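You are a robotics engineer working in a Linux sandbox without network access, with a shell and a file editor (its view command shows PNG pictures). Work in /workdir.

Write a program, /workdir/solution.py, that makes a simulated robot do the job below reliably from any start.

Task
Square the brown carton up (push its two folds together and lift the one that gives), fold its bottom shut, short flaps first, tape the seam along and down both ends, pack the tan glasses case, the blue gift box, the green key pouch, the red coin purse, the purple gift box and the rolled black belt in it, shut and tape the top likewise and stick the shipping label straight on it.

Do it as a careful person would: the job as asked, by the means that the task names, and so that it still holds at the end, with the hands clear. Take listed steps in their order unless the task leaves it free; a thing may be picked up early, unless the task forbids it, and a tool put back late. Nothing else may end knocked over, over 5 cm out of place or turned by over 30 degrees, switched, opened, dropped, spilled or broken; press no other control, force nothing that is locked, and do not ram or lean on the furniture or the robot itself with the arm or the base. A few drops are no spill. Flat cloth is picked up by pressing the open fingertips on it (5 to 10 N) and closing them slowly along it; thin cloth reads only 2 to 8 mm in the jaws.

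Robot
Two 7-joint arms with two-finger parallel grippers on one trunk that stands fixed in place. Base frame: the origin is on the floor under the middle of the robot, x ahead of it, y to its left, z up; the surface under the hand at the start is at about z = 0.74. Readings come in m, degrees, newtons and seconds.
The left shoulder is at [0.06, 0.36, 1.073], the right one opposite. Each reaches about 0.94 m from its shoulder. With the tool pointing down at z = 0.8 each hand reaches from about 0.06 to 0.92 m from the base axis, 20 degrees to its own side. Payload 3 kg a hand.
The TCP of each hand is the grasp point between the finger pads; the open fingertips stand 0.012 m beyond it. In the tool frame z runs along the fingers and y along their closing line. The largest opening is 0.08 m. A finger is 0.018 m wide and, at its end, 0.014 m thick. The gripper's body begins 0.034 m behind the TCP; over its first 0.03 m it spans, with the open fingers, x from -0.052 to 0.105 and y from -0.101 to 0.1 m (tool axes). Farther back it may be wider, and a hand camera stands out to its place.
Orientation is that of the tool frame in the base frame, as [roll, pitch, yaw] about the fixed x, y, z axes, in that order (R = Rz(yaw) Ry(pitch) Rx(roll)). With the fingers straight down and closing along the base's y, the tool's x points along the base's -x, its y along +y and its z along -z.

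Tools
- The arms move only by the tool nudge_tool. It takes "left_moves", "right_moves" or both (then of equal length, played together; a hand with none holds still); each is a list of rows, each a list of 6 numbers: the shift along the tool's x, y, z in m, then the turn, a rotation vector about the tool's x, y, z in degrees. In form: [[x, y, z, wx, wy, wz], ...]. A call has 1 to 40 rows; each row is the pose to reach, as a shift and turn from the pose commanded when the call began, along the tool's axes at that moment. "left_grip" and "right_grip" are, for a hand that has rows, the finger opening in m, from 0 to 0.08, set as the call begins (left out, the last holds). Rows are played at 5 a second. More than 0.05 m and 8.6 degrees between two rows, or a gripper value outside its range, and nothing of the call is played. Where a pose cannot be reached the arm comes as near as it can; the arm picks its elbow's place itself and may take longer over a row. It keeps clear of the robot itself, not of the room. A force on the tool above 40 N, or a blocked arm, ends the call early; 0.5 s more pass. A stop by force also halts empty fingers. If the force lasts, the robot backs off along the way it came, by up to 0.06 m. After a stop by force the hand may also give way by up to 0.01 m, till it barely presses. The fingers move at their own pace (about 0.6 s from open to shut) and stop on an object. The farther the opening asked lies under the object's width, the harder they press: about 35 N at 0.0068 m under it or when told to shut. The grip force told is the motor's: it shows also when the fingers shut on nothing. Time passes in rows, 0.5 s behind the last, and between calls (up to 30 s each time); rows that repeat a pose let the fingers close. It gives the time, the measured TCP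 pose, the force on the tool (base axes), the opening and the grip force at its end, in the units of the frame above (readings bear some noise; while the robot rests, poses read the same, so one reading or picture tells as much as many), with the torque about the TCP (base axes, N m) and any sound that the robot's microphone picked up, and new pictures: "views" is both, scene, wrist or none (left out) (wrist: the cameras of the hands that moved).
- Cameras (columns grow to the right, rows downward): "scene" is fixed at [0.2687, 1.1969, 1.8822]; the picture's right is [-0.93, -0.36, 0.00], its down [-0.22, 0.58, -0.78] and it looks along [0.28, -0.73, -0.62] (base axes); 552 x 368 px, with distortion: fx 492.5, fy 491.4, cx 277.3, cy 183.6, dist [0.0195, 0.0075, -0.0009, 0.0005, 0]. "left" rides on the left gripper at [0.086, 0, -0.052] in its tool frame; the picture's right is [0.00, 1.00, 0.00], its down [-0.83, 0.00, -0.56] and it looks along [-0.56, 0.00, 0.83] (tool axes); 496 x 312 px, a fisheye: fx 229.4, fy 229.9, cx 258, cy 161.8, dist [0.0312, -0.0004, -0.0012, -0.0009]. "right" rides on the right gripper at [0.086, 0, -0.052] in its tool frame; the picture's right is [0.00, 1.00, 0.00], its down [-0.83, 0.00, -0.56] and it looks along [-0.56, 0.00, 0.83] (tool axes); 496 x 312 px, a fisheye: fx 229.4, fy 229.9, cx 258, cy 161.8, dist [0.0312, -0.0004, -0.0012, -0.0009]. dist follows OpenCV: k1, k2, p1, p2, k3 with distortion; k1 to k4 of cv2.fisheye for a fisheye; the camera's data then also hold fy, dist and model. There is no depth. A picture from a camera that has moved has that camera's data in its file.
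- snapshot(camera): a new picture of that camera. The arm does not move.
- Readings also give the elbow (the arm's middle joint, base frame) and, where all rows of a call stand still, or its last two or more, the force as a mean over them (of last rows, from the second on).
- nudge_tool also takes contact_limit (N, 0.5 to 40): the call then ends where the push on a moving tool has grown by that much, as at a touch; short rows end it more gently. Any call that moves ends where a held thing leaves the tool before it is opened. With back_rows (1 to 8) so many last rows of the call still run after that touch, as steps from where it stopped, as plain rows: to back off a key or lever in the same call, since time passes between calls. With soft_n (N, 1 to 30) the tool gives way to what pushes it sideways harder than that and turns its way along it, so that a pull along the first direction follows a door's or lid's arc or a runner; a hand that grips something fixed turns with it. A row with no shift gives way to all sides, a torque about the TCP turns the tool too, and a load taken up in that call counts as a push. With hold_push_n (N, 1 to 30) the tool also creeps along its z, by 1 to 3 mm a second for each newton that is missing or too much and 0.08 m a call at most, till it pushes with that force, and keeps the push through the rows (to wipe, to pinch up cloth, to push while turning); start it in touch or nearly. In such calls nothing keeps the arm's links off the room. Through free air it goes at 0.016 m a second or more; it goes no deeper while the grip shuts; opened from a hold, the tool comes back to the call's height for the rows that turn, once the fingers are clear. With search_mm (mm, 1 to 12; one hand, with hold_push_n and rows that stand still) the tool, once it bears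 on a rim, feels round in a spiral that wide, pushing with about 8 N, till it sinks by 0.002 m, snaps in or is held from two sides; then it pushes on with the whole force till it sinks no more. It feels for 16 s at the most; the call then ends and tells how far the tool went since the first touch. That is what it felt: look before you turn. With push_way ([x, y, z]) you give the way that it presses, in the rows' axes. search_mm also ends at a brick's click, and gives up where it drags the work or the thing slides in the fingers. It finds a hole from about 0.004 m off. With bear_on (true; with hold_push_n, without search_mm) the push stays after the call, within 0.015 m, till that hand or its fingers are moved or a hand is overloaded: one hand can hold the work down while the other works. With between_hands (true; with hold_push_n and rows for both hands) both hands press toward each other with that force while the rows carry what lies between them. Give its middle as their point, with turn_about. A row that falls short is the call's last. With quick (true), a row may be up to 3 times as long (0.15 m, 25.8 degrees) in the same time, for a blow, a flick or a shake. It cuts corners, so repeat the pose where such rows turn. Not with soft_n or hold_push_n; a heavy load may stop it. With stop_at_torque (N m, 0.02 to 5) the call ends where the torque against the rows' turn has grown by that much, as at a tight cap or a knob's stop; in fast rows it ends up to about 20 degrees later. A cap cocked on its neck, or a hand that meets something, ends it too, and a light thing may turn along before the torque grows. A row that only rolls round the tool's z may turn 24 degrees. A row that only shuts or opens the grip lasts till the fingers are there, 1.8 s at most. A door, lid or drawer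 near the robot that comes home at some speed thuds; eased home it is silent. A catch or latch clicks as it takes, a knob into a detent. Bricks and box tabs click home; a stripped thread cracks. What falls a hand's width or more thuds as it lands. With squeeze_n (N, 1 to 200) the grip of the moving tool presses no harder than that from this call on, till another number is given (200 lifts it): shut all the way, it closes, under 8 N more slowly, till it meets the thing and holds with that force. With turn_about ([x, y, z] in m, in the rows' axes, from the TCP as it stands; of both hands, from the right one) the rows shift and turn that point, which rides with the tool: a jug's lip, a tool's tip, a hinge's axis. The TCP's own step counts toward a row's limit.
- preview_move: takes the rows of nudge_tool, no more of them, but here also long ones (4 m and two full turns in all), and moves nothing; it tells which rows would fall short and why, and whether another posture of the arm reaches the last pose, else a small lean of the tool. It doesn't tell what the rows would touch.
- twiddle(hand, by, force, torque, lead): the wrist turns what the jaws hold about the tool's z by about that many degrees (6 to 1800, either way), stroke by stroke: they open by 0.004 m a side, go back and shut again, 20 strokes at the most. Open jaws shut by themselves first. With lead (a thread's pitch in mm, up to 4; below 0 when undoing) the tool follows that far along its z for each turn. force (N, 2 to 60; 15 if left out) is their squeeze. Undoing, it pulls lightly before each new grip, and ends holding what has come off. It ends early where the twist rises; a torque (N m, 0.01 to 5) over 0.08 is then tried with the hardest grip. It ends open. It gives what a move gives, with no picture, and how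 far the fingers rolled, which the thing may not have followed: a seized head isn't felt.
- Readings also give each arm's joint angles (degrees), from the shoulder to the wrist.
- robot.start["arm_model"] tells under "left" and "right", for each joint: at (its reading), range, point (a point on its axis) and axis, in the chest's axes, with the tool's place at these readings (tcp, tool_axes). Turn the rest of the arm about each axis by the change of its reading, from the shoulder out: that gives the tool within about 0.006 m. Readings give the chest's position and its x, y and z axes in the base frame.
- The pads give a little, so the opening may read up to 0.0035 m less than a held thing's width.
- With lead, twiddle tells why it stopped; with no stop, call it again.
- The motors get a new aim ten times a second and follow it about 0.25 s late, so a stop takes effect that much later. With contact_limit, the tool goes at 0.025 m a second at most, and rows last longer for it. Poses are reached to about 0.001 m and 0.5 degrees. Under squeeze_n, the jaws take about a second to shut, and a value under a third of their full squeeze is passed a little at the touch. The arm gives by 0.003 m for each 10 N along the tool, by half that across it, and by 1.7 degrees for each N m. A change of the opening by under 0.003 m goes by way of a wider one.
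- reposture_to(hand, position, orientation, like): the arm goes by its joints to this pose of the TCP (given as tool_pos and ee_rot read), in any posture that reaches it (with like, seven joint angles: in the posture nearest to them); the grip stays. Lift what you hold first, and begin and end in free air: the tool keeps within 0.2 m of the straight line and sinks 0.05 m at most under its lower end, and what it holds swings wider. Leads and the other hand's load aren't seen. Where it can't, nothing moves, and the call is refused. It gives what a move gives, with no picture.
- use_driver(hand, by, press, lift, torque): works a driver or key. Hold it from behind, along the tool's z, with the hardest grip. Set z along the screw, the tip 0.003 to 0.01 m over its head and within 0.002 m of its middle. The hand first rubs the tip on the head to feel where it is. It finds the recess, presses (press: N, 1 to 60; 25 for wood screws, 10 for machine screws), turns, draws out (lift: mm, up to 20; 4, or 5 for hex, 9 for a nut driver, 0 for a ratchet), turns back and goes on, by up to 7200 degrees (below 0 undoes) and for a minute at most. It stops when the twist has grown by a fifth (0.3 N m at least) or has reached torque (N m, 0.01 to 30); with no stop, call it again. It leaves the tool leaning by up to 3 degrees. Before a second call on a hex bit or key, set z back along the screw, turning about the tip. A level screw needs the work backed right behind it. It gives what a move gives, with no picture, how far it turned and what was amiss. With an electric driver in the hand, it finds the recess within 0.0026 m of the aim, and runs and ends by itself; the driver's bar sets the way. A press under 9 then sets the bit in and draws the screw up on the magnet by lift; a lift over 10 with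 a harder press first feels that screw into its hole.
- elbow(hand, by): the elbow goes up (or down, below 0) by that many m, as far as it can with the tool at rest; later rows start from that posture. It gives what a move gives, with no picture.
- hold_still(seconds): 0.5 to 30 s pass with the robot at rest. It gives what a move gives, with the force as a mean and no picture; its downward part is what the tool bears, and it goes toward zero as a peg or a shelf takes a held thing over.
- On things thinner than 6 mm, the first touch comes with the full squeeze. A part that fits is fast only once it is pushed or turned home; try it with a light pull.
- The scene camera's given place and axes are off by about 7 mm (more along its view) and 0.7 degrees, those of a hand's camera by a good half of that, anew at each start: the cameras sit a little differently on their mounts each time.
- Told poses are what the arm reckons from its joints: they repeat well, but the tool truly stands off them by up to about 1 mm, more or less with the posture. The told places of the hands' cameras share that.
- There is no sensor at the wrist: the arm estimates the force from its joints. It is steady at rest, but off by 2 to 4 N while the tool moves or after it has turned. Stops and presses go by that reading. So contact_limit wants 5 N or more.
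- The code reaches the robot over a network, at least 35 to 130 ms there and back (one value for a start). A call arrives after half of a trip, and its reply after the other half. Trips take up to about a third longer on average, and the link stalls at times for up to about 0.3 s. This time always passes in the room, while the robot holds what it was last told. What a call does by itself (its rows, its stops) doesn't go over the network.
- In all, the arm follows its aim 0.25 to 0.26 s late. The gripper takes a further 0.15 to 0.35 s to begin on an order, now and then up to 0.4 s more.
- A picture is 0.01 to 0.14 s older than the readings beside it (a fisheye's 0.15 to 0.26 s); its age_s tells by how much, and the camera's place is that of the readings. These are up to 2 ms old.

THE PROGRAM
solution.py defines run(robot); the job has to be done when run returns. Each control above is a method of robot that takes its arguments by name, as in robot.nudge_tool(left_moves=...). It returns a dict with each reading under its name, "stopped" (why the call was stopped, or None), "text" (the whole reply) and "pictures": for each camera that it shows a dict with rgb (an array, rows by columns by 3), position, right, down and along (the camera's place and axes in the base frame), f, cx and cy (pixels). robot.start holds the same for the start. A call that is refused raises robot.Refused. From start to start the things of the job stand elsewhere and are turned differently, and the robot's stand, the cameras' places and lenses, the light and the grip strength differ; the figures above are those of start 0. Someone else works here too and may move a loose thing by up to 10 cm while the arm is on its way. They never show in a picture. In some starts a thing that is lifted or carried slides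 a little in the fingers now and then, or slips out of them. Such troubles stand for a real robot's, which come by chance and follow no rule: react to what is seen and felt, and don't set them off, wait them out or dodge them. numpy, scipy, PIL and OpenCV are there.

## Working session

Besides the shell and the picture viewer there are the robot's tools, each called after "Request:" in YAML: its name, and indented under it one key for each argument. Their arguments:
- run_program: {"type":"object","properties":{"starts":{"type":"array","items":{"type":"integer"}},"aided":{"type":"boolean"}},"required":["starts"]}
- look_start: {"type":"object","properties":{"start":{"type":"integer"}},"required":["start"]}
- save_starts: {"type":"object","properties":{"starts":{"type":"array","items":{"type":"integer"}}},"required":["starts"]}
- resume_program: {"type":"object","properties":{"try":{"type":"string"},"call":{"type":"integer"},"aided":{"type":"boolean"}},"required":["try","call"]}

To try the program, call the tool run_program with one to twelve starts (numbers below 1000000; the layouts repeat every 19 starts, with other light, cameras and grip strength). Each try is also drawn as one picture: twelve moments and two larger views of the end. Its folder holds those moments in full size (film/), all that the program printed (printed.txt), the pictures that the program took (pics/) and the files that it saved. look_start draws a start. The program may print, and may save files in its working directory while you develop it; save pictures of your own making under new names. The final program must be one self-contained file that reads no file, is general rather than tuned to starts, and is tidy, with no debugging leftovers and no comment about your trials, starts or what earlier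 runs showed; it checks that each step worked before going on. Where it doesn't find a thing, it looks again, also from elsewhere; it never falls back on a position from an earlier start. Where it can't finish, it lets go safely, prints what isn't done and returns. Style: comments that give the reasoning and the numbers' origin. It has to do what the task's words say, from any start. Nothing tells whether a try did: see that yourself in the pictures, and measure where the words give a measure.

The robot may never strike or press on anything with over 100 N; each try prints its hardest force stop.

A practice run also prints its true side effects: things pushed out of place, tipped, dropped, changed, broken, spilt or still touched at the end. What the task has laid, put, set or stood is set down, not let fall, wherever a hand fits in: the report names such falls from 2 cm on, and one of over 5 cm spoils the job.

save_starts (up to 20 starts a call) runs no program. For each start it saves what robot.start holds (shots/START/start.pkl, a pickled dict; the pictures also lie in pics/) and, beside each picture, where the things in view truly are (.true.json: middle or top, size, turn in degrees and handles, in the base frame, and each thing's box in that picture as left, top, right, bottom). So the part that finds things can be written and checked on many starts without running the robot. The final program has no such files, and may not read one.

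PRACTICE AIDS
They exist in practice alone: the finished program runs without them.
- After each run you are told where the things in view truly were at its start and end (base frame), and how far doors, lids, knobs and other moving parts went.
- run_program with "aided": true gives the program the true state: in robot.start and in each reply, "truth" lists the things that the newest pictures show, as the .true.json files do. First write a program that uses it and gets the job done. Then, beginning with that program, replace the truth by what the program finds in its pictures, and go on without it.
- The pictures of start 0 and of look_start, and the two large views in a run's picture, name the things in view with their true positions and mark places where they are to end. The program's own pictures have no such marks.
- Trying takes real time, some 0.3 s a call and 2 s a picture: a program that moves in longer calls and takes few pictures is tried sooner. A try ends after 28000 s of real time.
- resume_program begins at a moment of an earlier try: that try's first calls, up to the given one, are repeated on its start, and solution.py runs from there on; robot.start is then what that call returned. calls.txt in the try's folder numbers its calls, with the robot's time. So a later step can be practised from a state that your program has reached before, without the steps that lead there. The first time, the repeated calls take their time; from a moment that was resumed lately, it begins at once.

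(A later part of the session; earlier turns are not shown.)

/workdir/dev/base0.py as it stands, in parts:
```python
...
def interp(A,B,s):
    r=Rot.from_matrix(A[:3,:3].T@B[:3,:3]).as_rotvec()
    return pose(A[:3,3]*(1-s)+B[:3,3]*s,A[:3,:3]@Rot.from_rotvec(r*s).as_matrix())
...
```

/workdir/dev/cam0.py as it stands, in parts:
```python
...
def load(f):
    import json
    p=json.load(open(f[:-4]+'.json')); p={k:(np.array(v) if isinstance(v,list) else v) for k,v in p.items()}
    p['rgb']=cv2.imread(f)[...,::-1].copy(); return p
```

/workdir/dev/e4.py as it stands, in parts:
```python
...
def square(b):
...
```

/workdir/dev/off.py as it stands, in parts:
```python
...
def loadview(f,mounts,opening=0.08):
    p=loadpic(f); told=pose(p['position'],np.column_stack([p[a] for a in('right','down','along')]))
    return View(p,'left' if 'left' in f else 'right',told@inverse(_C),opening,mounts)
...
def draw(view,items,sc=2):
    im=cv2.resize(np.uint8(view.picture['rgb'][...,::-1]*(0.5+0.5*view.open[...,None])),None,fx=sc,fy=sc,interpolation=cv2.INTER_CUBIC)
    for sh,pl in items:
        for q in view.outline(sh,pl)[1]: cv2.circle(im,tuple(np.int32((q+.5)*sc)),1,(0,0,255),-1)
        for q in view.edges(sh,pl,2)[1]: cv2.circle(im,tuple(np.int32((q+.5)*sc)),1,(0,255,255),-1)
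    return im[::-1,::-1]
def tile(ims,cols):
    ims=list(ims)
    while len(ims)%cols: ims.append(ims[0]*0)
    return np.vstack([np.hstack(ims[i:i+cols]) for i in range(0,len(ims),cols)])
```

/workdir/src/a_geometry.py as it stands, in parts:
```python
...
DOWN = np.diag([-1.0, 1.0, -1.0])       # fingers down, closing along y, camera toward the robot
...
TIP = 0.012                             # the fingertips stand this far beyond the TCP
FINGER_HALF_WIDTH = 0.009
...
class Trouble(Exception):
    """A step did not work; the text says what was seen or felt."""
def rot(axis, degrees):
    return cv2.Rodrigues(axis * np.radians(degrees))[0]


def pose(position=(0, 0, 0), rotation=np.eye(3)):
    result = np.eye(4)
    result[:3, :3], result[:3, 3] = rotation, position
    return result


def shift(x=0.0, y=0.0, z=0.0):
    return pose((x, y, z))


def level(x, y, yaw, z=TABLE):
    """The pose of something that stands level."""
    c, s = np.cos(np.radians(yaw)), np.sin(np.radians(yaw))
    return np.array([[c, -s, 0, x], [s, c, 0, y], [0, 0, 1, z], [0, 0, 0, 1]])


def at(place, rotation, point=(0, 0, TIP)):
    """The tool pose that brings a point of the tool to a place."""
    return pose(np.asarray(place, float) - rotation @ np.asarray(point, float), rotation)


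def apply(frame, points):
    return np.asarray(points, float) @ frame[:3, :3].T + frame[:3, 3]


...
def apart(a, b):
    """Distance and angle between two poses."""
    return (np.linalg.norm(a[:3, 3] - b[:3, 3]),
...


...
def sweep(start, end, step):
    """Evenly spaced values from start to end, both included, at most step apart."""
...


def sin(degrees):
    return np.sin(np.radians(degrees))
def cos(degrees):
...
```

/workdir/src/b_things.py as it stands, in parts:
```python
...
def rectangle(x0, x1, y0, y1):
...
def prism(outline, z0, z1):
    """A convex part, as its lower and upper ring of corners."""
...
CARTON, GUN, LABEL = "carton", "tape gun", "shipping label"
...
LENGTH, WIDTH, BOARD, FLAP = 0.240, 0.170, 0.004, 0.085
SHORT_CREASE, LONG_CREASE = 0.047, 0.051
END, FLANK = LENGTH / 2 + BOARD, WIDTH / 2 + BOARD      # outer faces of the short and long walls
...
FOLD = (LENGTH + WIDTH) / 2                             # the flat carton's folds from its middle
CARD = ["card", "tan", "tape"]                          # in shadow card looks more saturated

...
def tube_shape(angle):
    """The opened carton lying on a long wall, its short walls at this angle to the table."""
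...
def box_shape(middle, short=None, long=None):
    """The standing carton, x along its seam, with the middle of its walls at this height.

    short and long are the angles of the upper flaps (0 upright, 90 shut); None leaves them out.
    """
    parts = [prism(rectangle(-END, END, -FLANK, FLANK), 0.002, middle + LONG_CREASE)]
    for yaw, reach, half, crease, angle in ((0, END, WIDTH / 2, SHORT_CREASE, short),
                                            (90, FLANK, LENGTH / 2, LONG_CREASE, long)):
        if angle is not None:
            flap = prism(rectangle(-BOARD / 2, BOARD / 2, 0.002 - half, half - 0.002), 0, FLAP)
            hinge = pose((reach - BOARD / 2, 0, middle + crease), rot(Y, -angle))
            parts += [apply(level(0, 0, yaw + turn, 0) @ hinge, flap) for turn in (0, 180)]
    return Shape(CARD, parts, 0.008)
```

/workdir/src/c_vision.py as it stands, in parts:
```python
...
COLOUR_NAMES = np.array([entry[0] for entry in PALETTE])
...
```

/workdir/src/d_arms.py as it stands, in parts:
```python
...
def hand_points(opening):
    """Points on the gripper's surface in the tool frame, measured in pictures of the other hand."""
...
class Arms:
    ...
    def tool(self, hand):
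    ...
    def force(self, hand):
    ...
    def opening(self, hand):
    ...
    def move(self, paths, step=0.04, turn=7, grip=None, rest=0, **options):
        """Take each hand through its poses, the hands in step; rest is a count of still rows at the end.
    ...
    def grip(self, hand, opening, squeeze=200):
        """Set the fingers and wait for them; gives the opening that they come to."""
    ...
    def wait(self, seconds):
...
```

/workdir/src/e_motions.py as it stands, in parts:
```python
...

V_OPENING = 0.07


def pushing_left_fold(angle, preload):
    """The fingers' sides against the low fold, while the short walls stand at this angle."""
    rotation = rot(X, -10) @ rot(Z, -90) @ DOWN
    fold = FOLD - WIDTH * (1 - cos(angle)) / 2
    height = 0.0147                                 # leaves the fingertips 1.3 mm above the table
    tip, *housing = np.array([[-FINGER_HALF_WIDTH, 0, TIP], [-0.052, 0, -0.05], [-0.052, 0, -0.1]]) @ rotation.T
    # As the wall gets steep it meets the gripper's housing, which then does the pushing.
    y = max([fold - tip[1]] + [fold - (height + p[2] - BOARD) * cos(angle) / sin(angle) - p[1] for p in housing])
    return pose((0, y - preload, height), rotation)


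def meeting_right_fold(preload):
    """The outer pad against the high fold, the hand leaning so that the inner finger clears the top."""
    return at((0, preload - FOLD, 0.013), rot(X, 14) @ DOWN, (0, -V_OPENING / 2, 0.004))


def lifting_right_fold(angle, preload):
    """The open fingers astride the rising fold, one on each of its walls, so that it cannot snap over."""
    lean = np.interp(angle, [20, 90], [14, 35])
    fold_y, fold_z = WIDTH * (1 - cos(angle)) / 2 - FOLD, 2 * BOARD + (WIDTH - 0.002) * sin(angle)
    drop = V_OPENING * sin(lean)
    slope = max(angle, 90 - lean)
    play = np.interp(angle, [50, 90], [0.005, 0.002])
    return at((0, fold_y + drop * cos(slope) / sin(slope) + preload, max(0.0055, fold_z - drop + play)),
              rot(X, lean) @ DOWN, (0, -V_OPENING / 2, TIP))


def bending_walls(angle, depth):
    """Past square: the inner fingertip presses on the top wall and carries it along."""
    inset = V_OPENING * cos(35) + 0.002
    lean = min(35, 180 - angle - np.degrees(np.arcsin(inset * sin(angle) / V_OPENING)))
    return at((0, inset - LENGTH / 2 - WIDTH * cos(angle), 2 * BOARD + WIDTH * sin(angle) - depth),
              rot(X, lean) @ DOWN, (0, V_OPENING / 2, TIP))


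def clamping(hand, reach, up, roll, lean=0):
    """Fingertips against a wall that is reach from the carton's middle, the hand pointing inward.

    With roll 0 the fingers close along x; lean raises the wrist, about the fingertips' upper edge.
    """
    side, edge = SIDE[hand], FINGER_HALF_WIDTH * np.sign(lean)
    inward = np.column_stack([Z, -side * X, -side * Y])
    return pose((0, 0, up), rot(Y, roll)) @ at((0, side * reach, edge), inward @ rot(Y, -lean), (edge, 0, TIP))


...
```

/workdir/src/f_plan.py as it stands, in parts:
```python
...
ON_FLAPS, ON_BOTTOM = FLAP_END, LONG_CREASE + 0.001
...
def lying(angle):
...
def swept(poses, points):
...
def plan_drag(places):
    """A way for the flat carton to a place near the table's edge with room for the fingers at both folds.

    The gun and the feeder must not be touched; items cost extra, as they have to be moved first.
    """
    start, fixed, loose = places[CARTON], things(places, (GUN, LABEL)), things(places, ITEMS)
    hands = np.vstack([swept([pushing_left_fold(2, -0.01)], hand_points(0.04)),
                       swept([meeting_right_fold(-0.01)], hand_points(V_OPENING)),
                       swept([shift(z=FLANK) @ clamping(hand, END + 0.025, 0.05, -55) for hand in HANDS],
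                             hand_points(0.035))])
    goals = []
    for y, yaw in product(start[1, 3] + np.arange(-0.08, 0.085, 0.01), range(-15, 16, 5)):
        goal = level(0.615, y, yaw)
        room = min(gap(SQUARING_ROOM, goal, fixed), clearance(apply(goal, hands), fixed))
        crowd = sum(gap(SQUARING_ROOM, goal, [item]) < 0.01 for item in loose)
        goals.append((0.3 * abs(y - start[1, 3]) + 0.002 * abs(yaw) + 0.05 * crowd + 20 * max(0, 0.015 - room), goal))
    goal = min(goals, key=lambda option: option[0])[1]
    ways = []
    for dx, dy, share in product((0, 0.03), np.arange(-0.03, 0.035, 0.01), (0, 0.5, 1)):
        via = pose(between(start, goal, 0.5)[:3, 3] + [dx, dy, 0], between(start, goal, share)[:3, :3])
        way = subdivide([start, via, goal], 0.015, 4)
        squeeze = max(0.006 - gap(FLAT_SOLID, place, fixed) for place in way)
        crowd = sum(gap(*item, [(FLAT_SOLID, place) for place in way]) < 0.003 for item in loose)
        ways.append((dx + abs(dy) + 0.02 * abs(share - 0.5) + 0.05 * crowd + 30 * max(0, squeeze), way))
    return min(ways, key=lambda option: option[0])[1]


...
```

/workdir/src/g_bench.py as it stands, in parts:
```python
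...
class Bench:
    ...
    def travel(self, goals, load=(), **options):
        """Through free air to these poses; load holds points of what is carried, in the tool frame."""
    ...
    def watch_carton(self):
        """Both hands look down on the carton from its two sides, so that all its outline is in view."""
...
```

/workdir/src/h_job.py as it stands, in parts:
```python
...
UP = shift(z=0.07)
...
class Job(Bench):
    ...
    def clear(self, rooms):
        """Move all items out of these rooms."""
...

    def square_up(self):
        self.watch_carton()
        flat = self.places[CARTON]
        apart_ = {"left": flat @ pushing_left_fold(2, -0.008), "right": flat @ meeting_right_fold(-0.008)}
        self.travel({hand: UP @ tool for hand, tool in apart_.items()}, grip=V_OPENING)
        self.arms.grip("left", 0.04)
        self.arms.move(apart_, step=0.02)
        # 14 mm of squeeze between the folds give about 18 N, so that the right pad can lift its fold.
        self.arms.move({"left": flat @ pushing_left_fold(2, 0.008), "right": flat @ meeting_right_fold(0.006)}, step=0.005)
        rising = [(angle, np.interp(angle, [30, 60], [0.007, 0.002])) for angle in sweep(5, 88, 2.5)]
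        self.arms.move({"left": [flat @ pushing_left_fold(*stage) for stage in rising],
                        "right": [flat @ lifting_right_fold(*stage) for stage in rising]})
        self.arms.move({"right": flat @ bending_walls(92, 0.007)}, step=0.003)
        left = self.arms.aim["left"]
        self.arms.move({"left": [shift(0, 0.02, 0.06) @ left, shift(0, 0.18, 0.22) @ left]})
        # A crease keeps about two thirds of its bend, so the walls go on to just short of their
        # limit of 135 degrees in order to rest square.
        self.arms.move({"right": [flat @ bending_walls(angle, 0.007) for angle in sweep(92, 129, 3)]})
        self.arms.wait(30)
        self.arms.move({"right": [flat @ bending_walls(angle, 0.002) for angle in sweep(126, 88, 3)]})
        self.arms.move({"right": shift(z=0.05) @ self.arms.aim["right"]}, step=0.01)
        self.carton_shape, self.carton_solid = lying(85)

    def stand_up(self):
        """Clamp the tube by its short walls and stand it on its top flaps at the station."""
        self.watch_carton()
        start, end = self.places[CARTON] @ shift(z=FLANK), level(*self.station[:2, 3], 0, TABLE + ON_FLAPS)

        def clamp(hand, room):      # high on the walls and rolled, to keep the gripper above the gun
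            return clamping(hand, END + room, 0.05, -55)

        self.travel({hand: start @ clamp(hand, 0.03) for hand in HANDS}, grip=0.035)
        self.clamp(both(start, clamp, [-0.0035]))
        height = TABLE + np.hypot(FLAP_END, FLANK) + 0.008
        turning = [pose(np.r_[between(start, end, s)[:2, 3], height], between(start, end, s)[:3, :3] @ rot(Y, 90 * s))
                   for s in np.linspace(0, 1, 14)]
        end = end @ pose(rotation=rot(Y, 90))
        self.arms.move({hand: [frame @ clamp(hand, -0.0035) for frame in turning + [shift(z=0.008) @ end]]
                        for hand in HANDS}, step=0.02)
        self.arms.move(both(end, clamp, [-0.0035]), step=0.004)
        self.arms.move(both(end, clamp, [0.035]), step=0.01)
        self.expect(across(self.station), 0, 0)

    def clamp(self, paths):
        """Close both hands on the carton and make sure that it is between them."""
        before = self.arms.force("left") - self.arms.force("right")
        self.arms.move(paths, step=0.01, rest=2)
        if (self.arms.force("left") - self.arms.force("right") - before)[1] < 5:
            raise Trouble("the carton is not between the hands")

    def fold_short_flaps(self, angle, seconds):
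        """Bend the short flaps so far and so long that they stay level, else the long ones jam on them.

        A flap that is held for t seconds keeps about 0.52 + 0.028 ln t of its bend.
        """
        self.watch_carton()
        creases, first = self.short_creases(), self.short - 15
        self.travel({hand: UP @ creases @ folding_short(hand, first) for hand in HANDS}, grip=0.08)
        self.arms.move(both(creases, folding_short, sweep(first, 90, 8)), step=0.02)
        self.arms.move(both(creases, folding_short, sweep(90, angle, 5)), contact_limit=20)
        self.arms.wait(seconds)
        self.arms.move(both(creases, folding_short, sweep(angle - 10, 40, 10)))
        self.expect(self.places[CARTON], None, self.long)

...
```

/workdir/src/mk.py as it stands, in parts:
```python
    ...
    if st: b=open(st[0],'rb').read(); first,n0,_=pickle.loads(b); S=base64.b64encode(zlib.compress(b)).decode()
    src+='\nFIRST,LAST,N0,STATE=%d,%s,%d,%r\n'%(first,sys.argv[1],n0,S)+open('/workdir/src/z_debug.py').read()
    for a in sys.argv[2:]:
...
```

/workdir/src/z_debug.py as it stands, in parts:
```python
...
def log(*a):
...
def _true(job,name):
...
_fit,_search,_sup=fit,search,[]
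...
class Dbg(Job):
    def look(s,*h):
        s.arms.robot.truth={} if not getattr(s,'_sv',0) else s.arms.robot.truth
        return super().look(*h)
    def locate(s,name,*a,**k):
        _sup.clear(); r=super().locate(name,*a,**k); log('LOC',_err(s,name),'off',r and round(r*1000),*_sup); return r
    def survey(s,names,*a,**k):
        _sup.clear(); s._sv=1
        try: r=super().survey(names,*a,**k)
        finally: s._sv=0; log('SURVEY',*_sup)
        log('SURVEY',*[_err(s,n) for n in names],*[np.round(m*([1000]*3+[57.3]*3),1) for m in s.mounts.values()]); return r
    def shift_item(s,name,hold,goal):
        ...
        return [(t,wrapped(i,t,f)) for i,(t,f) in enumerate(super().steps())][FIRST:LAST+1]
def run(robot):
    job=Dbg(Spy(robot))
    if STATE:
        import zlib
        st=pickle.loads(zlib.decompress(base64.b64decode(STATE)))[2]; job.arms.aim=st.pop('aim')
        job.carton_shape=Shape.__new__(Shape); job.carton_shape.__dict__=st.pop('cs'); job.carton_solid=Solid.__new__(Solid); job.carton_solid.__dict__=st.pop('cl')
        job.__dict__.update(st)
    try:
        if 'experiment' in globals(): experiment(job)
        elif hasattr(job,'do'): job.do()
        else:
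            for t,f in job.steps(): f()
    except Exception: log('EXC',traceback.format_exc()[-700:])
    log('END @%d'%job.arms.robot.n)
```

```bash
cd /workdir
python3 - <<'E'
import re
p='/workdir/src/e_motions.py'; s=open(p).read()
a=s.index('V_OPENING = 0.07'); b=s.index('def clamping')
s=s[:a]+'''def pushing_left_fold(angle, preload):
    """The fingers' sides against the low fold, while the short walls stand at this angle.

    They begin flush with the card's edges: a push on an outer corner would lock the carton shut.
    """
    rotation = rot(X, np.interp(angle, [10, 40], [-3.5, -10])) @ rot(Z, -90) @ DOWN
    fold = FOLD - WIDTH * (1 - cos(angle)) / 2
    heel, tip, *housing = np.array([[FINGER_HALF_WIDTH, 0, TIP], [-FINGER_HALF_WIDTH, 0, TIP],
                                    [-0.052, 0, -0.05], [-0.052, 0, -0.1]]) @ rotation.T
    height = 0.001 - heel[2]
    # As the wall gets steep it meets the gripper's housing, which then does the pushing.
    y = max([fold - tip[1]] + [fold - (height + p[2] - BOARD) * cos(angle) / sin(angle) - p[1] for p in housing])
    return pose((0, y - preload, height), rotation)


def lifting_right_fold(angle, preload):
    """The outer fingertip on the short wall's edge, close to the high fold's crease.

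    As the fold opens, its two edges form a notch that keeps the fingertip. The hand leans so that
    the inner finger clears the top wall, and rests on it in the end.
    """
    foot = pose((0, WIDTH * (1 + cos(angle)) / 2 - FOLD, BOARD), rot(X, -angle))
    return at(apply(foot, (0, preload - WIDTH, -0.0015)),
              rot(X, np.interp(angle, [60, 88], [8, 3])) @ DOWN, (0, -0.04, TIP))


def bending_walls(angle, depth):
    """Past square: the inner fingertip presses on the top wall and carries it along."""
    return at((0, 0.08 - LENGTH / 2 - WIDTH * cos(angle), 2 * BOARD + WIDTH * sin(angle) - depth),
              rot(X, np.interp(angle, [90, 110], [2, -2])) @ DOWN, (0, 0.04, TIP))


'''+s[b:]
open(p,'w').write(s)
p='/workdir/src/f_plan.py'; s=open(p).read()
s=s.replace('swept([meeting_right_fold(-0.01)], hand_points(V_OPENING))','swept([lifting_right_fold(2, -0.01)], hand_points(0.08))')
open(p,'w').write(s)
p='/workdir/src/h_job.py'; s=open(p).read()
a=s.index('    def square_up'); b=s.index('    def stand_up')
s=s[:a]+'''    def square_up(self):
        self.watch_carton()
        flat, arms = self.places[CARTON], self.arms

        def at_folds(*stages):      # a stage is the walls' angle and how far each hand aims into its fold
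            return {"left": [flat @ pushing_left_fold(*stage) for stage in stages],
                    "right": [flat @ lifting_right_fold(*stage) for stage in stages]}

        self.travel({hand: UP @ path[0] for hand, path in at_folds((2, -0.009)).items()}, grip=0.08)
        arms.grip("left", 0.04)
        arms.move(at_folds((2, -0.009)), step=0.02)
        free = self.squeeze()
        # The arms give 1 mm for each newton. Once it is lifted a little, the right fold gives at 10 to 20 N.
        arms.move(at_folds((2, 0.004), (8, 0.004), (8, 0.015)), step=0.005, rest=3)
        arms.move(at_folds((14, 0.01), (20, 0.007), (25, 0.006), (30, 0.005)), step=0.008, rest=2)
        if not 2 < self.squeeze() - free < 19:      # still flat, it would be 13 mm wider and take 25 N
            arms.move(at_folds((2, 0.004), (2, -0.009)), step=0.008)
            raise Trouble("the carton's fold did not give")
        arms.move(at_folds(*[(angle, np.interp(angle, [30, 60], [0.005, 0.002])) for angle in sweep(33, 88, 2.5)]))
        arms.move({"right": flat @ bending_walls(90, 0.003)}, step=0.003)
        arms.move({"left": [shift(0, 0.02, 0.06) @ arms.aim["left"], shift(0, 0.18, 0.22) @ arms.aim["left"]]})
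        # A crease keeps about two thirds of its bend, so the walls go on to just short of their
        # limit of 135 degrees in order to rest square.
        arms.move({"right": [flat @ bending_walls(angle, 0.003) for angle in sweep(90, 131, 3)]})
        arms.wait(30)
        arms.move({"right": [flat @ bending_walls(angle, 0.001) for angle in sweep(128, 88, 3)]})
        arms.move({"right": shift(z=0.05) @ arms.aim["right"]}, step=0.01)
        self.carton_shape, self.carton_solid = lying(85)

'''+s[b:]
a=s.index('    def clamp(self, paths)'); b=s.index('    def fold_short_flaps')
s=s[:a]+'''    def squeeze(self):
        """The force with which the hands are pushed apart."""
        return (self.arms.force("left") - self.arms.force("right"))[1] / 2

    def clamp(self, paths):
        """Close both hands on the carton and make sure that it is between them."""
        free = self.squeeze()
        self.arms.move(paths, step=0.01, rest=2)
        if self.squeeze() - free < 2.5:
            raise Trouble("the carton is not between the hands")

'''+s[b:]
open(p,'w').write(s)
p='/workdir/src/z_debug.py'; s=open(p).read()
s=s.replace('''def run(robot):
    job=Dbg''','''def peek(job,cam='scene'): job.arms.robot.snapshot(camera=cam)
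def run(robot):
    job=Dbg''')
open(p,'w').write(s)
E
src/mk.py 7 runs/038_start110/state_19.pkl
```

```text
(no output)
```

Request:
resume_program:
  try: "038_start110"
  call: 19
  aided: true

```text
start 110: the program ran to its end; ended at 239 s after 83 calls; force stops 0; side effects: none; picture: runs/041_start110/film.png
truly, at the start (base frame, m): brown carton middle [0.738, 0.085, 0.742], turned -90.0 degrees; tan glasses case middle [0.608, 0.483, 0.756], turned -77.0 degrees; brown carton inside top [0.693, 0.085, 0.828], turned -90.0 degrees; blue gift box middle [0.819, -0.485, 0.751], turned 177.0 degrees; green key pouch middle [0.603, -0.438, 0.751], turned 75.0 degrees; red coin purse middle [0.736, 0.469, 0.752], turned 40.0 degrees; purple gift box middle [0.919, -0.475, 0.754], turned -99.0 degrees; rolled black belt middle [0.61, 0.356, 0.755], turned -43.0 degrees; shipping label middle [0.848, 0.35, 0.815], turned -90.0 degrees; brown carton back bottom flap middle [0.644, -0.085, 0.752], turned to 0.0 degrees (shut 90.0, open 0.0); brown carton back wall middle [0.738, -0.085, 0.752], turned to 178.0 degrees (shut 90.0, open 0.0); red tape gun middle [0.752, -0.3, 0.769], turned 0.0 degrees; brown carton front bottom flap middle [0.644, 0.085, 0.742], turned to 0.0 degrees (shut 90.0, open 0.0); brown carton back top flap middle [0.832, -0.085, 0.752], turned to 0.0 degrees (shut 90.0, open 0.0); brown carton left bottom flap middle [0.648, 0.12, 0.749], turned to 0.0 degrees (shut 90.0, open 0.0); brown carton left wall middle [0.738, 0.12, 0.749], turned to 2.0 degrees (shut 90.0, open 0.0)
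truly, at the end (base frame, m): brown carton middle [0.558, 0.0, 0.876], turned -91.0 degrees; tan glasses case middle [0.608, 0.483, 0.756], turned -77.0 degrees; brown carton inside top [0.645, -0.001, 0.921], turned -91.0 degrees; blue gift box middle [0.819, -0.485, 0.751], turned 177.0 degrees; green key pouch middle [0.603, -0.438, 0.751], turned 75.0 degrees; red coin purse middle [0.736, 0.469, 0.752], turned 40.0 degrees; purple gift box middle [0.919, -0.475, 0.754], turned -99.0 degrees; rolled black belt middle [0.61, 0.356, 0.755], turned -43.0 degrees; shipping label middle [0.848, 0.35, 0.815], turned -90.0 degrees; brown carton right bottom flap middle [0.644, -0.122, 0.966], turned to 0.0 degrees (shut 90.0, open 0.0); brown carton left bottom flap middle [0.646, 0.122, 0.966], turned to 0.2 degrees (shut 90.0, open 0.0); brown carton back bottom flap middle [0.732, 0.0, 0.97], turned to 0.3 degrees (shut 90.0, open 0.0); brown carton right wall middle [0.644, -0.122, 0.876], turned to 90.6 degrees (shut 90.0, open 0.0); brown carton front bottom flap middle [0.558, 0.0, 0.97], turned to 0.2 degrees (shut 90.0, open 0.0); brown carton left wall middle [0.646, 0.122, 0.876], turned to 90.6 degrees (shut 90.0, open 0.0); brown carton back wall middle [0.732, 0.0, 0.876], turned to 89.4 degrees (shut 90.0, open 0.0)
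truly, parts that move: brown carton back bottom flap turns from 90 (shut) to 0 (open) degrees: 0 at the start, 0 to 0.3 on the way, 0.3 at the end; brown carton back wall turns from 90 (shut) to 0 (open) degrees: 178 at the start, 47.7 to 178 on the way, 89.4 at the end; brown carton front bottom flap turns from 90 (shut) to 0 (open) degrees: 0 at the start, 0 to 0.2 on the way, 0.2 at the end; brown carton back top flap turns from 90 (shut) to 0 (open) degrees: 0 at the start, 0 to 0 on the way, 0 at the end; brown carton left bottom flap turns from 90 (shut) to 0 (open) degrees: 0 at the start, 0 to 0.3 on the way, 0.2 at the end; brown carton left wall turns from 90 (shut) to 0 (open) degrees: 2 at the start, 2 to 132.3 on the way, 90.6 at the end; brown carton left top flap turns from 90 (shut) to 0 (open) degrees: 0 at the start, 0 to 0 on the way, 0 at the end; brown carton front top flap turns from 90 (shut) to 0 (open) degrees: 0.1 at the start, 0.1 to 1.4 on the way, 1.4 at the end
```

```bash
cd /workdir && cut -c1-200 runs/041*/log.txt
```

```text
STEP 2 square the carton up @19
 c20 t38 |L 596 190 1040 F[2 0 2] w80.1 |R 597 -191 1040 F[-2 -2 -1] w80.1 
 c21 snap left lw=2 lbf=0 bw=178 bbf=0 ltf=0 fbf=0 btf=0
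 c22 snap right lw=2 lbf=0 bw=178 bbf=0 ltf=0 fbf=0 btf=0
LOC carton (627 -1 1.1) err(0 -1 0) off 0 f0.87
 c23 t43 |L 622 223 823 F[0 0 2] w80.1 |R 630 -176 837 F[-2  0  0] w80.1 
 c24 t45 |L 622 223 823 F[0 0 2] w39.9 
 c25 t46 |L 622 223 753 F[2 0 4] w39.9 |R 630 -177 766 F[-1 -1  0] w80.1 
 c26 t49 |L 623 212 753 F[ 0 28  5] w40.2 |R 632 -166 782 F[  1 -29   2] w80.1 
 c27 t52 |L 623 204 753 F[ 0 10  4] w39.9 |R 630 -157 843 F[-1 -9  3] w80.1 
 c28 t57 |L 625 164 757 F[ 2  7 10] w39.9 |R 628 -88 927 F[-2 -4  4] w80.1 
 c29 t58 |R 629 -81 928 F[-1 -4  3] w80.1 
 c30 t60 |L 623 340 975 F[ 1 -1  4] w39.9 
 c31 t64 |R 625 32 887 F[0 0 2] w80.1 
 c32 t95 hold_still |L 623 340 975 F[ 1 -1  3] w39.9 |R 625 32 887 F[-1  0  1] w80.1 
 c33 t98 |R 628 -88 930 F[-2  1  6] w80.1 
 c34 t100 |R 627 -87 977 F[-2  0 -2] w80.1 
STEP 3 stand it bottom up @34
 c35 t105 |L 597 189 1058 F[0 0 2] w80.1 |R 596 -191 1058 F[-2  0 -3] w80.1 
 c36 snap left bw=92 bbf=0 lw=88 lbf=0 btf=0 ltf=0
 c37 snap right bw=92 bbf=0 rw=88 lw=88 rbf=0 lbf=0 btf=0 ltf=0
LOC carton (627 -1 2.0) err(1 2 1) off 2 f0.61 s0.56 f0.16
 c38 t114 |L 621 166 879 F[ 0  1 -3] w35.1 |R 633 -166 879 F[-4  1 -4] w35.4 
 c39 t115 |L 624 135 879 F[-1  9 -1] w35.1 |R 633 -138 879 F[-4 -9 -2] w35.4 
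 c40 t120 |L 696 136 883 F[-4 10 -7] w35.1 |R 695 -136 884 F[-2 -6 -4] w35.7 
 c41 t121 |L 697 136 876 F[-3 10 -6] w35.1 |R 695 -136 875 F[-4 -8 -2] w35.4 
 c42 t122 |L 695 170 875 F[-2  2 -8] w35.1 |R 695 -170 876 F[-4 -2 -2] w35.4 
STEP 4 fold the short bottom flaps @42
 c43 t131 |L 617 190 1152 F[0 0 3] w80.1 |R 615 -190 1152 F[0 1 0] w80.1 
 c44 snap left lbf=0 rbf=0 fbf=0 lw=91 rw=91 bbf=0 bw=89
 c45 snap right lbf=0 rbf=0 fbf=0 lw=91 rw=91 bbf=0 bw=89
LOC carton (645 -0 -90.0) err(0 1 1) off None f0.47 s0.57 f0.46
 c46 t136 |L 550 500 1080 F[ 1  0 -2] w80.1 |R 550 -60 1080 F[-2 -2 -2] w80.1 
 c47 snap left fbf=0 rbf=0 bbf=0 rw=91 lbf=0 bw=89 lw=91
 c48 snap right fbf=0 rbf=0 bbf=0 rw=91 lbf=0 bw=89 lw=91 ftf=1
 c49 t140 |L 551 140 1080 F[ 2  0 -1] w80.1 |R 550 -420 1081 F[-2  0  0] w80.1 
 c50 snap left lbf=0 fbf=0 lw=91 bbf=0 rbf=0 bw=89 ltf=0 ftf=1
 c51 snap right lbf=0 fbf=0 lw=91 bbf=0 rbf=0 bw=89 ltf=0 ftf=1
 c52 t145 |L 719 330 1080 F[ 1 -1  6] w80.1 |R 720 -240 1079 F[ 0 -1 -2] w80.1 
 c53 snap left rbf=0 rw=91 lbf=0 bbf=0 lw=91 fbf=0 bw=89
 c54 snap right rbf=0 rw=91 lbf=0 bbf=0 lw=91 fbf=0 bw=89
 c55 t152 |L 681 300 1120 F[ 0  1 -4] w80.1 |R 680 -201 1120 F[-2  0 -1] w80.1 
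 c56 snap left rbf=0 lbf=0 bbf=0 rw=91 fbf=0 lw=91 bw=89 rtf=0
 c57 snap right rbf=0 lbf=0 bbf=0 rw=91 fbf=0 lw=91 bw=89
SURVEY s0.49 s0.57 f0.13
SURVEY carton (609 -0 -89.5) err(-36 1 2) [-1.8  1.7 -5.4 -0.2  0.  -0.1] [-0.2 -2.1 -0.6  0.1  0.2 -0.4]
 c58 t160 |L 578 189 1152 F[-2 -2  3] w80.1 |R 581 -190 1152 F[ 0  0 -1] w80.1 
 c59 snap left rbf=0 lbf=0 fbf=0 rw=91 lw=91 bbf=0 bw=89
 c60 snap right rbf=0 lbf=0 fbf=0 rw=91 lw=91 bbf=0 bw=89
LOC carton (609 -0 -89.5) err(-36 1 2) off None f0.16 s0.58 f0.41
 c61 t165 |L 548 500 1080 F[ 2  0 -1] w80.1 |R 550 -60 1080 F[-1  0  0] w80.1 
 c62 snap left fbf=0 rbf=0 bbf=0 rw=91 lbf=0 bw=89 lw=91
 c63 snap right fbf=0 rbf=0 bbf=0 rw=91 lbf=0 bw=89 lw=91 ftf=1
 c64 t168 |L 550 140 1080 F[2 1 0] w80.1 |R 550 -420 1080 F[-2 -2 -1] w80.1 
 c65 snap left lbf=0 fbf=0 lw=91 bbf=0 rbf=0 bw=89 ltf=0 ftf=1
 c66 snap right lbf=0 fbf=0 lw=91 bbf=0 rbf=0 bw=89 ltf=0 ftf=1
 c67 t173 |L 721 330 1080 F[ 0 -1  4] w80.1 |R 720 -240 1080 F[-3  0 -1] w80.1 
 c68 snap left rbf=0 rw=91 lbf=0 bbf=0 lw=91 fbf=0 bw=89
 c69 snap right rbf=0 rw=91 lbf=0 bbf=0 lw=91 fbf=0 bw=89
 c70 t181 |L 680 300 1120 F[ 1  1 -4] w80.1 |R 680 -199 1120 F[-4  0 -1] w80.1 
 c71 snap left rbf=0 lbf=0 bbf=0 rw=91 fbf=0 lw=91 bw=89 rtf=0
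 c72 snap right rbf=0 lbf=0 bbf=0 rw=91 fbf=0 lw=91 bw=89
SURVEY s0.49 s0.57 f0.15
SURVEY carton (624 1 -90.8) err(-21 2 0) [-1.8  1.7 -5.4 -0.2  0.  -0.1] [-0.2 -2.1 -0.6  0.1  0.2 -0.4]
 c73 t188 |L 597 191 1152 F[0 1 2] w80.1 |R 591 -189 1152 F[ 0  0 -3] w80.1 
 c74 snap left rbf=0 lbf=0 fbf=0 rw=91 lw=91 bbf=0 bw=89
 c75 snap right rbf=0 lbf=0 fbf=0 rw=91 lw=91 bbf=0 bw=89
LOC carton (624 1 -90.8) err(-21 2 0) off None f0.42 s0.58 f0.45
 c76 t194 |L 550 500 1079 F[ 0  0 -1] w80.1 |R 550 -61 1080 F[-2  0 -1] w80.1 
 c77 snap left fbf=0 rbf=0 bbf=0 rw=91 lbf=0 bw=89 lw=91
 c78 snap right fbf=0 rbf=0 bbf=0 rw=91 lbf=0 bw=89 lw=91 ftf=1
 c79 t197 |L 550 139 1080 F[ 0  1 -1] w80.1 |R 550 -419 1080 F[-2  0 -2] w80.1 
 c80 snap left lbf=0 fbf=0 lw=91 bbf=0 rbf=0 bw=89 ltf=0 ftf=1
 c81 snap right lbf=0 fbf=0 lw=91 bbf=0 rbf=0 bw=89 ltf=0 ftf=1
 c82 t202 |L 720 331 1080 F[2 1 4] w80.1 |R 720 -240 1080 F[ 0 -1 -1] w80.1 
 c83 snap left rbf=0 rw=91 lbf=0 bbf=0 lw=91 fbf=0 bw=89
 c84 snap right rbf=0 rw=91 lbf=0 bbf=0 lw=91 fbf=0 bw=89
 c85 t210 |L 681 300 1121 F[ 0  1 -5] w80.1 |R 680 -201 1120 F[-1  1 -1] w80.1 
 c86 snap left rbf=0 lbf=0 bbf=0 rw=91 fbf=0 lw=91 bw=89 rtf=0
 c87 snap right rbf=0 lbf=0 bbf=0 rw=91 fbf=0 lw=91 bw=89
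SURVEY s0.49 s0.57 f0.14
SURVEY carton (607 -0 -90.1) err(-38 1 1) [-1.8  1.7 -5.4 -0.2  0.  -0.1] [-0.2 -2.1 -0.6  0.1  0.2 -0.4]
 c88 t217 |L 576 190 1152 F[0 3 3] w80.1 |R 577 -190 1152 F[-1  0 -1] w80.1 
 c89 snap left rbf=0 lbf=0 fbf=0 rw=91 lw=91 bbf=0 bw=89
 c90 snap right rbf=0 lbf=0 fbf=0 rw=91 lw=91 bbf=0 bw=89
LOC carton (607 -0 -90.1) err(-38 1 1) off None f0.16 s0.58 f0.38
 c91 t223 |L 550 500 1080 F[0 1 0] w80.1 |R 550 -59 1080 F[-1 -1 -2] w80.1 
 c92 snap left fbf=0 rbf=0 bbf=0 rw=91 lbf=0 bw=89 lw=91
 c93 snap right fbf=0 rbf=0 bbf=0 rw=91 lbf=0 bw=89 lw=91 ftf=1
 c94 t226 |L 551 140 1080 F[1 1 0] w80.1 |R 550 -420 1079 F[-2  0  0] w80.1 
 c95 snap left lbf=0 fbf=0 lw=91 bbf=0 rbf=0 bw=89 ltf=0 ftf=1
 c96 snap right lbf=0 fbf=0 lw=91 bbf=0 rbf=0 bw=89 ltf=0 ftf=1
 c97 t231 |L 721 329 1080 F[0 0 3] w80.1 |R 720 -240 1079 F[-2 -2  0] w80.1 
 c98 snap left rbf=0 rw=91 lbf=0 bbf=0 lw=91 fbf=0 bw=89
 c99 snap right rbf=0 rw=91 lbf=0 bbf=0 lw=91 fbf=0 bw=89
 c100 t239 |L 680 300 1120 F[ 2  2 -4] w80.1 |R 681 -200 1120 F[-2  0 -1] w80.1 
 c101 snap left rbf=0 lbf=0 bbf=0 rw=91 fbf=0 lw=91 bw=89 rtf=0
 c102 snap right rbf=0 lbf=0 bbf=0 rw=91 fbf=0 lw=91 bw=89
SURVEY s0.49 s0.58 f0.14
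SURVEY carton (613 0 -90.1) err(-32 1 1) [-1.8  1.7 -5.4 -0.2  0.  -0.1] [-0.2 -2.1 -0.6  0.1  0.2 -0.4]
TROUBLE the carton is not seen clearly
EXC ~^^
  File "solution.py", line 1683, in g
    try: f()
         ~^^
  File "solution.py", line 1377, in fold_short_flaps
    self.watch_carton()
    ~~~~~~~~~~~~~~~~~^^
  File "solution.py", line 1163, in watch_carton
    self.visit(CARTON, {hand: square @ pose((-0.03, 0.19 * SIDE[hand], height), rot(Z, -80 * SIDE[hand]) @ DOWN)
    ~~~~~~~~~~^^^^^^^^^^^^^^^^^^^^^^^^^^^^^^^^^^^^^^^^^^^^^^^^^^^^^^^^^^^^^^^^^^^^^^^^^^^^^^^^^^^^^^^^^^^^^^^^^^
                        for hand in HANDS}, grip=0.08)
                        ^^^^^^^^^^^^^^^^^^^^^^^^^^^^^^
  File "solution.py", line 1157, in visit
    raise Trouble(f"the {name} is not seen clearly")
<run_path>.Trouble: the carton is not seen clearly

END @102
```

```bash
cd /workdir && cat dev/off.py; ls runs/041*/pics | head -20; cat runs/041*/pics/$(ls runs/041*/pics | grep left.json | sed -n 3p) | head -c 900
```

```text
# offline helpers: loads src modules
import sys,glob,re,json,time; sys.path.insert(0,'/workdir/dev')
for f in sorted(glob.glob('/workdir/src/[a-y]_*.py')): exec(compile(open(f).read(),f,'exec'))
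from lay import things as things_
def loadpic(f):
    p=json.load(open(f[:-4]+'.json')); p={k:(np.array(v) if isinstance(v,list) else v) for k,v in p.items()}
    p['rgb']=cv2.imread(f)[...,::-1].copy(); return p
_C=pose([0.086,0,-0.052],np.array([[0,1,0],[-.8268,0,-.5625],[-.5625,0,.8268]]).T)
def loadview(f,mounts,opening=0.08):
    p=loadpic(f); told=pose(p['position'],np.column_stack([p[a] for a in('right','down','along')]))
    return View(p,'left' if 'left' in f else 'right',told@inverse(_C),opening,mounts)
def truth(s):
    d=things_(s%19); o={}
    extra={8:([0.798,-0.173],5),16:([0.777,-0.269],7)}
    if s%19 in extra: d['red tape gun']=dict(centre=extra[s%19][0],yaw=extra[s%19][1])
    L=lambda n,a=0: level(*d[n]['centre'][:2],d[n]['yaw']+a)
    for n in ITEMS: o[n]=L(n)
    o[GUN]=L('red tape gun')@shift(-.055,-.017); o[LABEL]=L('shipping label',90); o[CARTON]=L('brown carton',90)@shift(0,-.085)
    return o
def yaw_(T): return np.degrees(np.arctan2(T[1,0],T[0,0]))
def draw(view,items,sc=2):
    im=cv2.resize(np.uint8(view.picture['rgb'][...,::-1]*(0.5+0.5*view.open[...,None])),None,fx=sc,fy=sc,interpolation=cv2.INTER_CUBIC)
    for sh,pl in items:
        for q in view.outline(sh,pl)[1]: cv2.circle(im,tuple(np.int32((q+.5)*sc)),1,(0,0,255),-1)
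        for q in view.edges(sh,pl,2)[1]: cv2.circle(im,tuple(np.int32((q+.5)*sc)),1,(0,255,255),-1)
    return im[::-1,::-1]
def tile(ims,cols):
    ims=list(ims)
    while len(ims)%cols: ims.append(ims[0]*0)
    return np.vstack([np.hstack(ims[i:i+cols]) for i in range(0,len(ims),cols)])
025_right.json
025_right.png
027_left.json
027_left.png
028_right.json
028_right.png
049_left.json
049_left.png
050_right.json
050_right.png
060_left.json
060_left.png
061_right.json
061_right.png
063_left.json
063_left.png
064_right.json
064_right.png
067_left.json
067_left.png
{"position": [0.6023, 0.2754, 1.2037], "right": [0.9844, 0.1756, -0.0058], "down": [0.1481, -0.8118, 0.5648], "along": [0.0945, -0.5569, -0.8252], "f": 229.4, "cx": 258.0, "cy": 161.8, "fy": 229.9, "dist": [0.0312, -0.0004, -0.0012, -0.0009], "model": "fisheye", "age_s": 0.21}
```

```bash
cd /workdir && cat >> dev/off.py <<'E'
_COL=dict(table=(140,140,60),wall=(60,160,60),card=(90,140,190),beige=(170,200,220),tan=(30,110,220),tape=(0,200,255),red=(0,0,255),blue=(255,80,0),green=(0,255,0),purple=(200,0,160),dark=(30,30,30),grey=(150,150,150),white=(255,255,255))
def classes(view,sc=1):
    return cv2.resize(np.uint8([_COL[n] for n in COLOUR_NAMES])[view.colour],None,fx=sc,fy=sc,interpolation=cv2.INTER_NEAREST)[::-1,::-1]
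def state(f):
    import pickle; return pickle.load(open(f,'rb'))[2]
E
cat > /tmp/t.py <<'E'
exec(open('/workdir/dev/off.py').read())
R='runs/041_start110/'; st=state(R+'state_42.pkl'); m=st['mounts']
V=[loadview(R+'pics/'+n+'.png',m) for n in('060_left','061_right','049_left','050_right')]
it=[[(box_shape(ON_FLAPS,0,0),level(.645,-.001,-90.5))]]*2+[[(tube_shape(88),level(.626,-.003,1))]]*2
cv2.imwrite('v/a.png',tile([x for v,i in zip(V,it) for x in(draw(v,i,1.5),classes(v,1.5))][:6],2))
E
python3 /tmp/t.py
```

```text
(no output)
```

View /workdir/v/a.png

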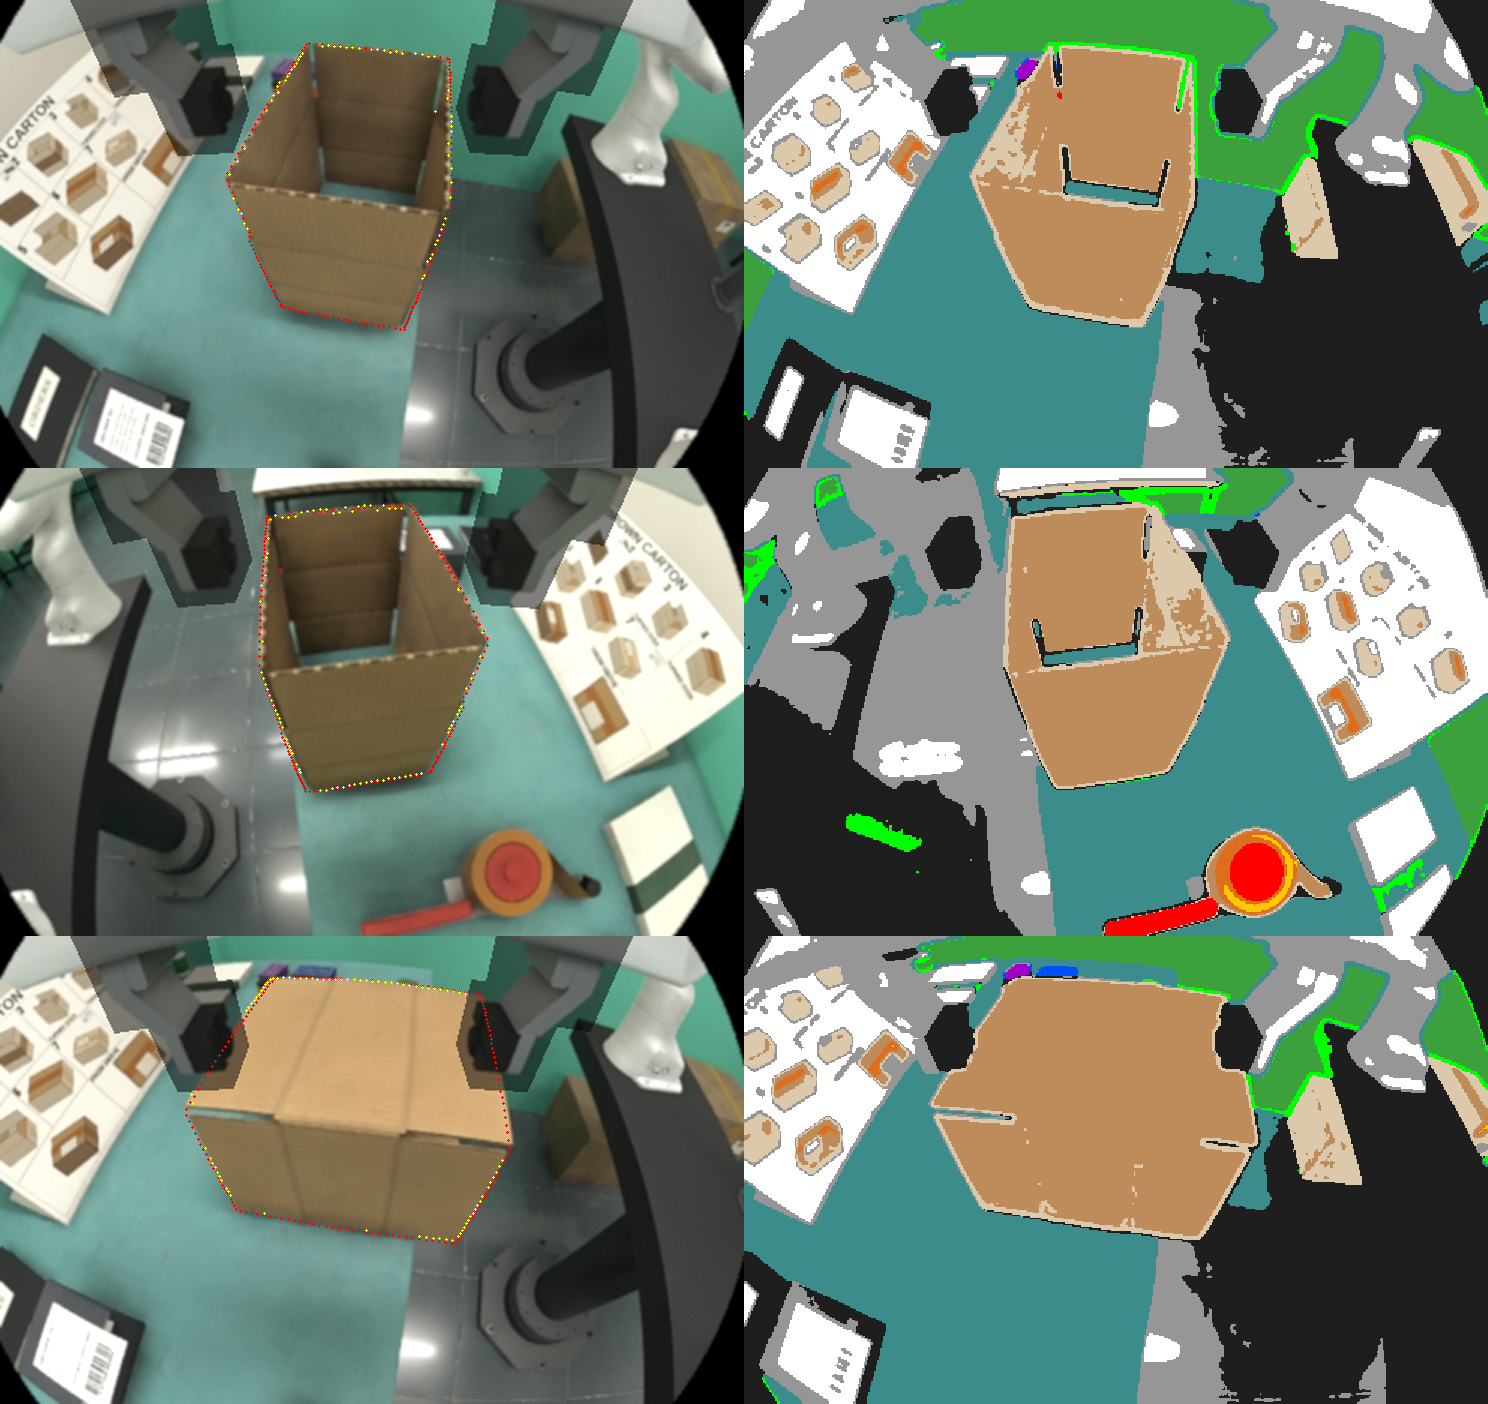

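```bash
cd /workdir && python3 - <<'E'
p='/workdir/src/b_things.py'; s=open(p).read()
s=s.replace('''CARD = ["card", "tan", "tape"]                          # in shadow card looks more saturated''','''CARD = ["card", "tan", "tape", "beige"]                 # card looks richer in shadow, paler at a slant''')
s=s.replace('''    parts = [prism(rectangle(-END, END, -FLANK, FLANK), 0.002, middle + LONG_CREASE)]
''','''    parts = [prism(rectangle(-x, x, -y, y), 0.002, middle + LONG_CREASE)       # the walls leave the corners open
             for x, y in ((END, WIDTH / 2 - 0.001), (LENGTH / 2 - 0.001, FLANK))]
''')
open(p,'w').write(s)
p='/workdir/src/z_debug.py'; s=open(p).read()
s=s.replace('''        return super().look(*h)
    def locate(s,name,*a,**k):
        _sup.clear(); r=super().locate(name,*a,**k);''','''        V=super().look(*h)
        for v in V: v.src=(dict(v.picture,rgb=cv2.imencode('.png',np.uint8(v.picture['rgb']))[1]),v.hand,s.arms.tool(v.hand),s.arms.opening(v.hand))
        return V
    def locate(s,name,views,*a,**k):
        pickle.dump(dict(name=name,views=[v.src for v in views],mounts=s.mounts,prior=s.places[name],true=_true(s,name),carton=(s.carton_solid.halves[0],s.middle,s.short,s.long),places=s.places,truth=s.arms.robot.truth),open('loc_%d.pkl'%s.arms.robot.n,'wb'))
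        _sup.clear(); r=super().locate(name,views,*a,**k);''')
s=s.replace('''        log('SURVEY',*[_err''','''        pickle.dump(dict(names=names,views=[v.src for v in r],mounts=s.mounts,true={n:_true(s,n) for n in names}),open('sur_%d.pkl'%s.arms.robot.n,'wb'))
        log('SURVEY',*[_err''')
open(p,'w').write(s)
E
src/mk.py 11 runs/041_start110/state_42.pkl
```

```text
(no output)
```

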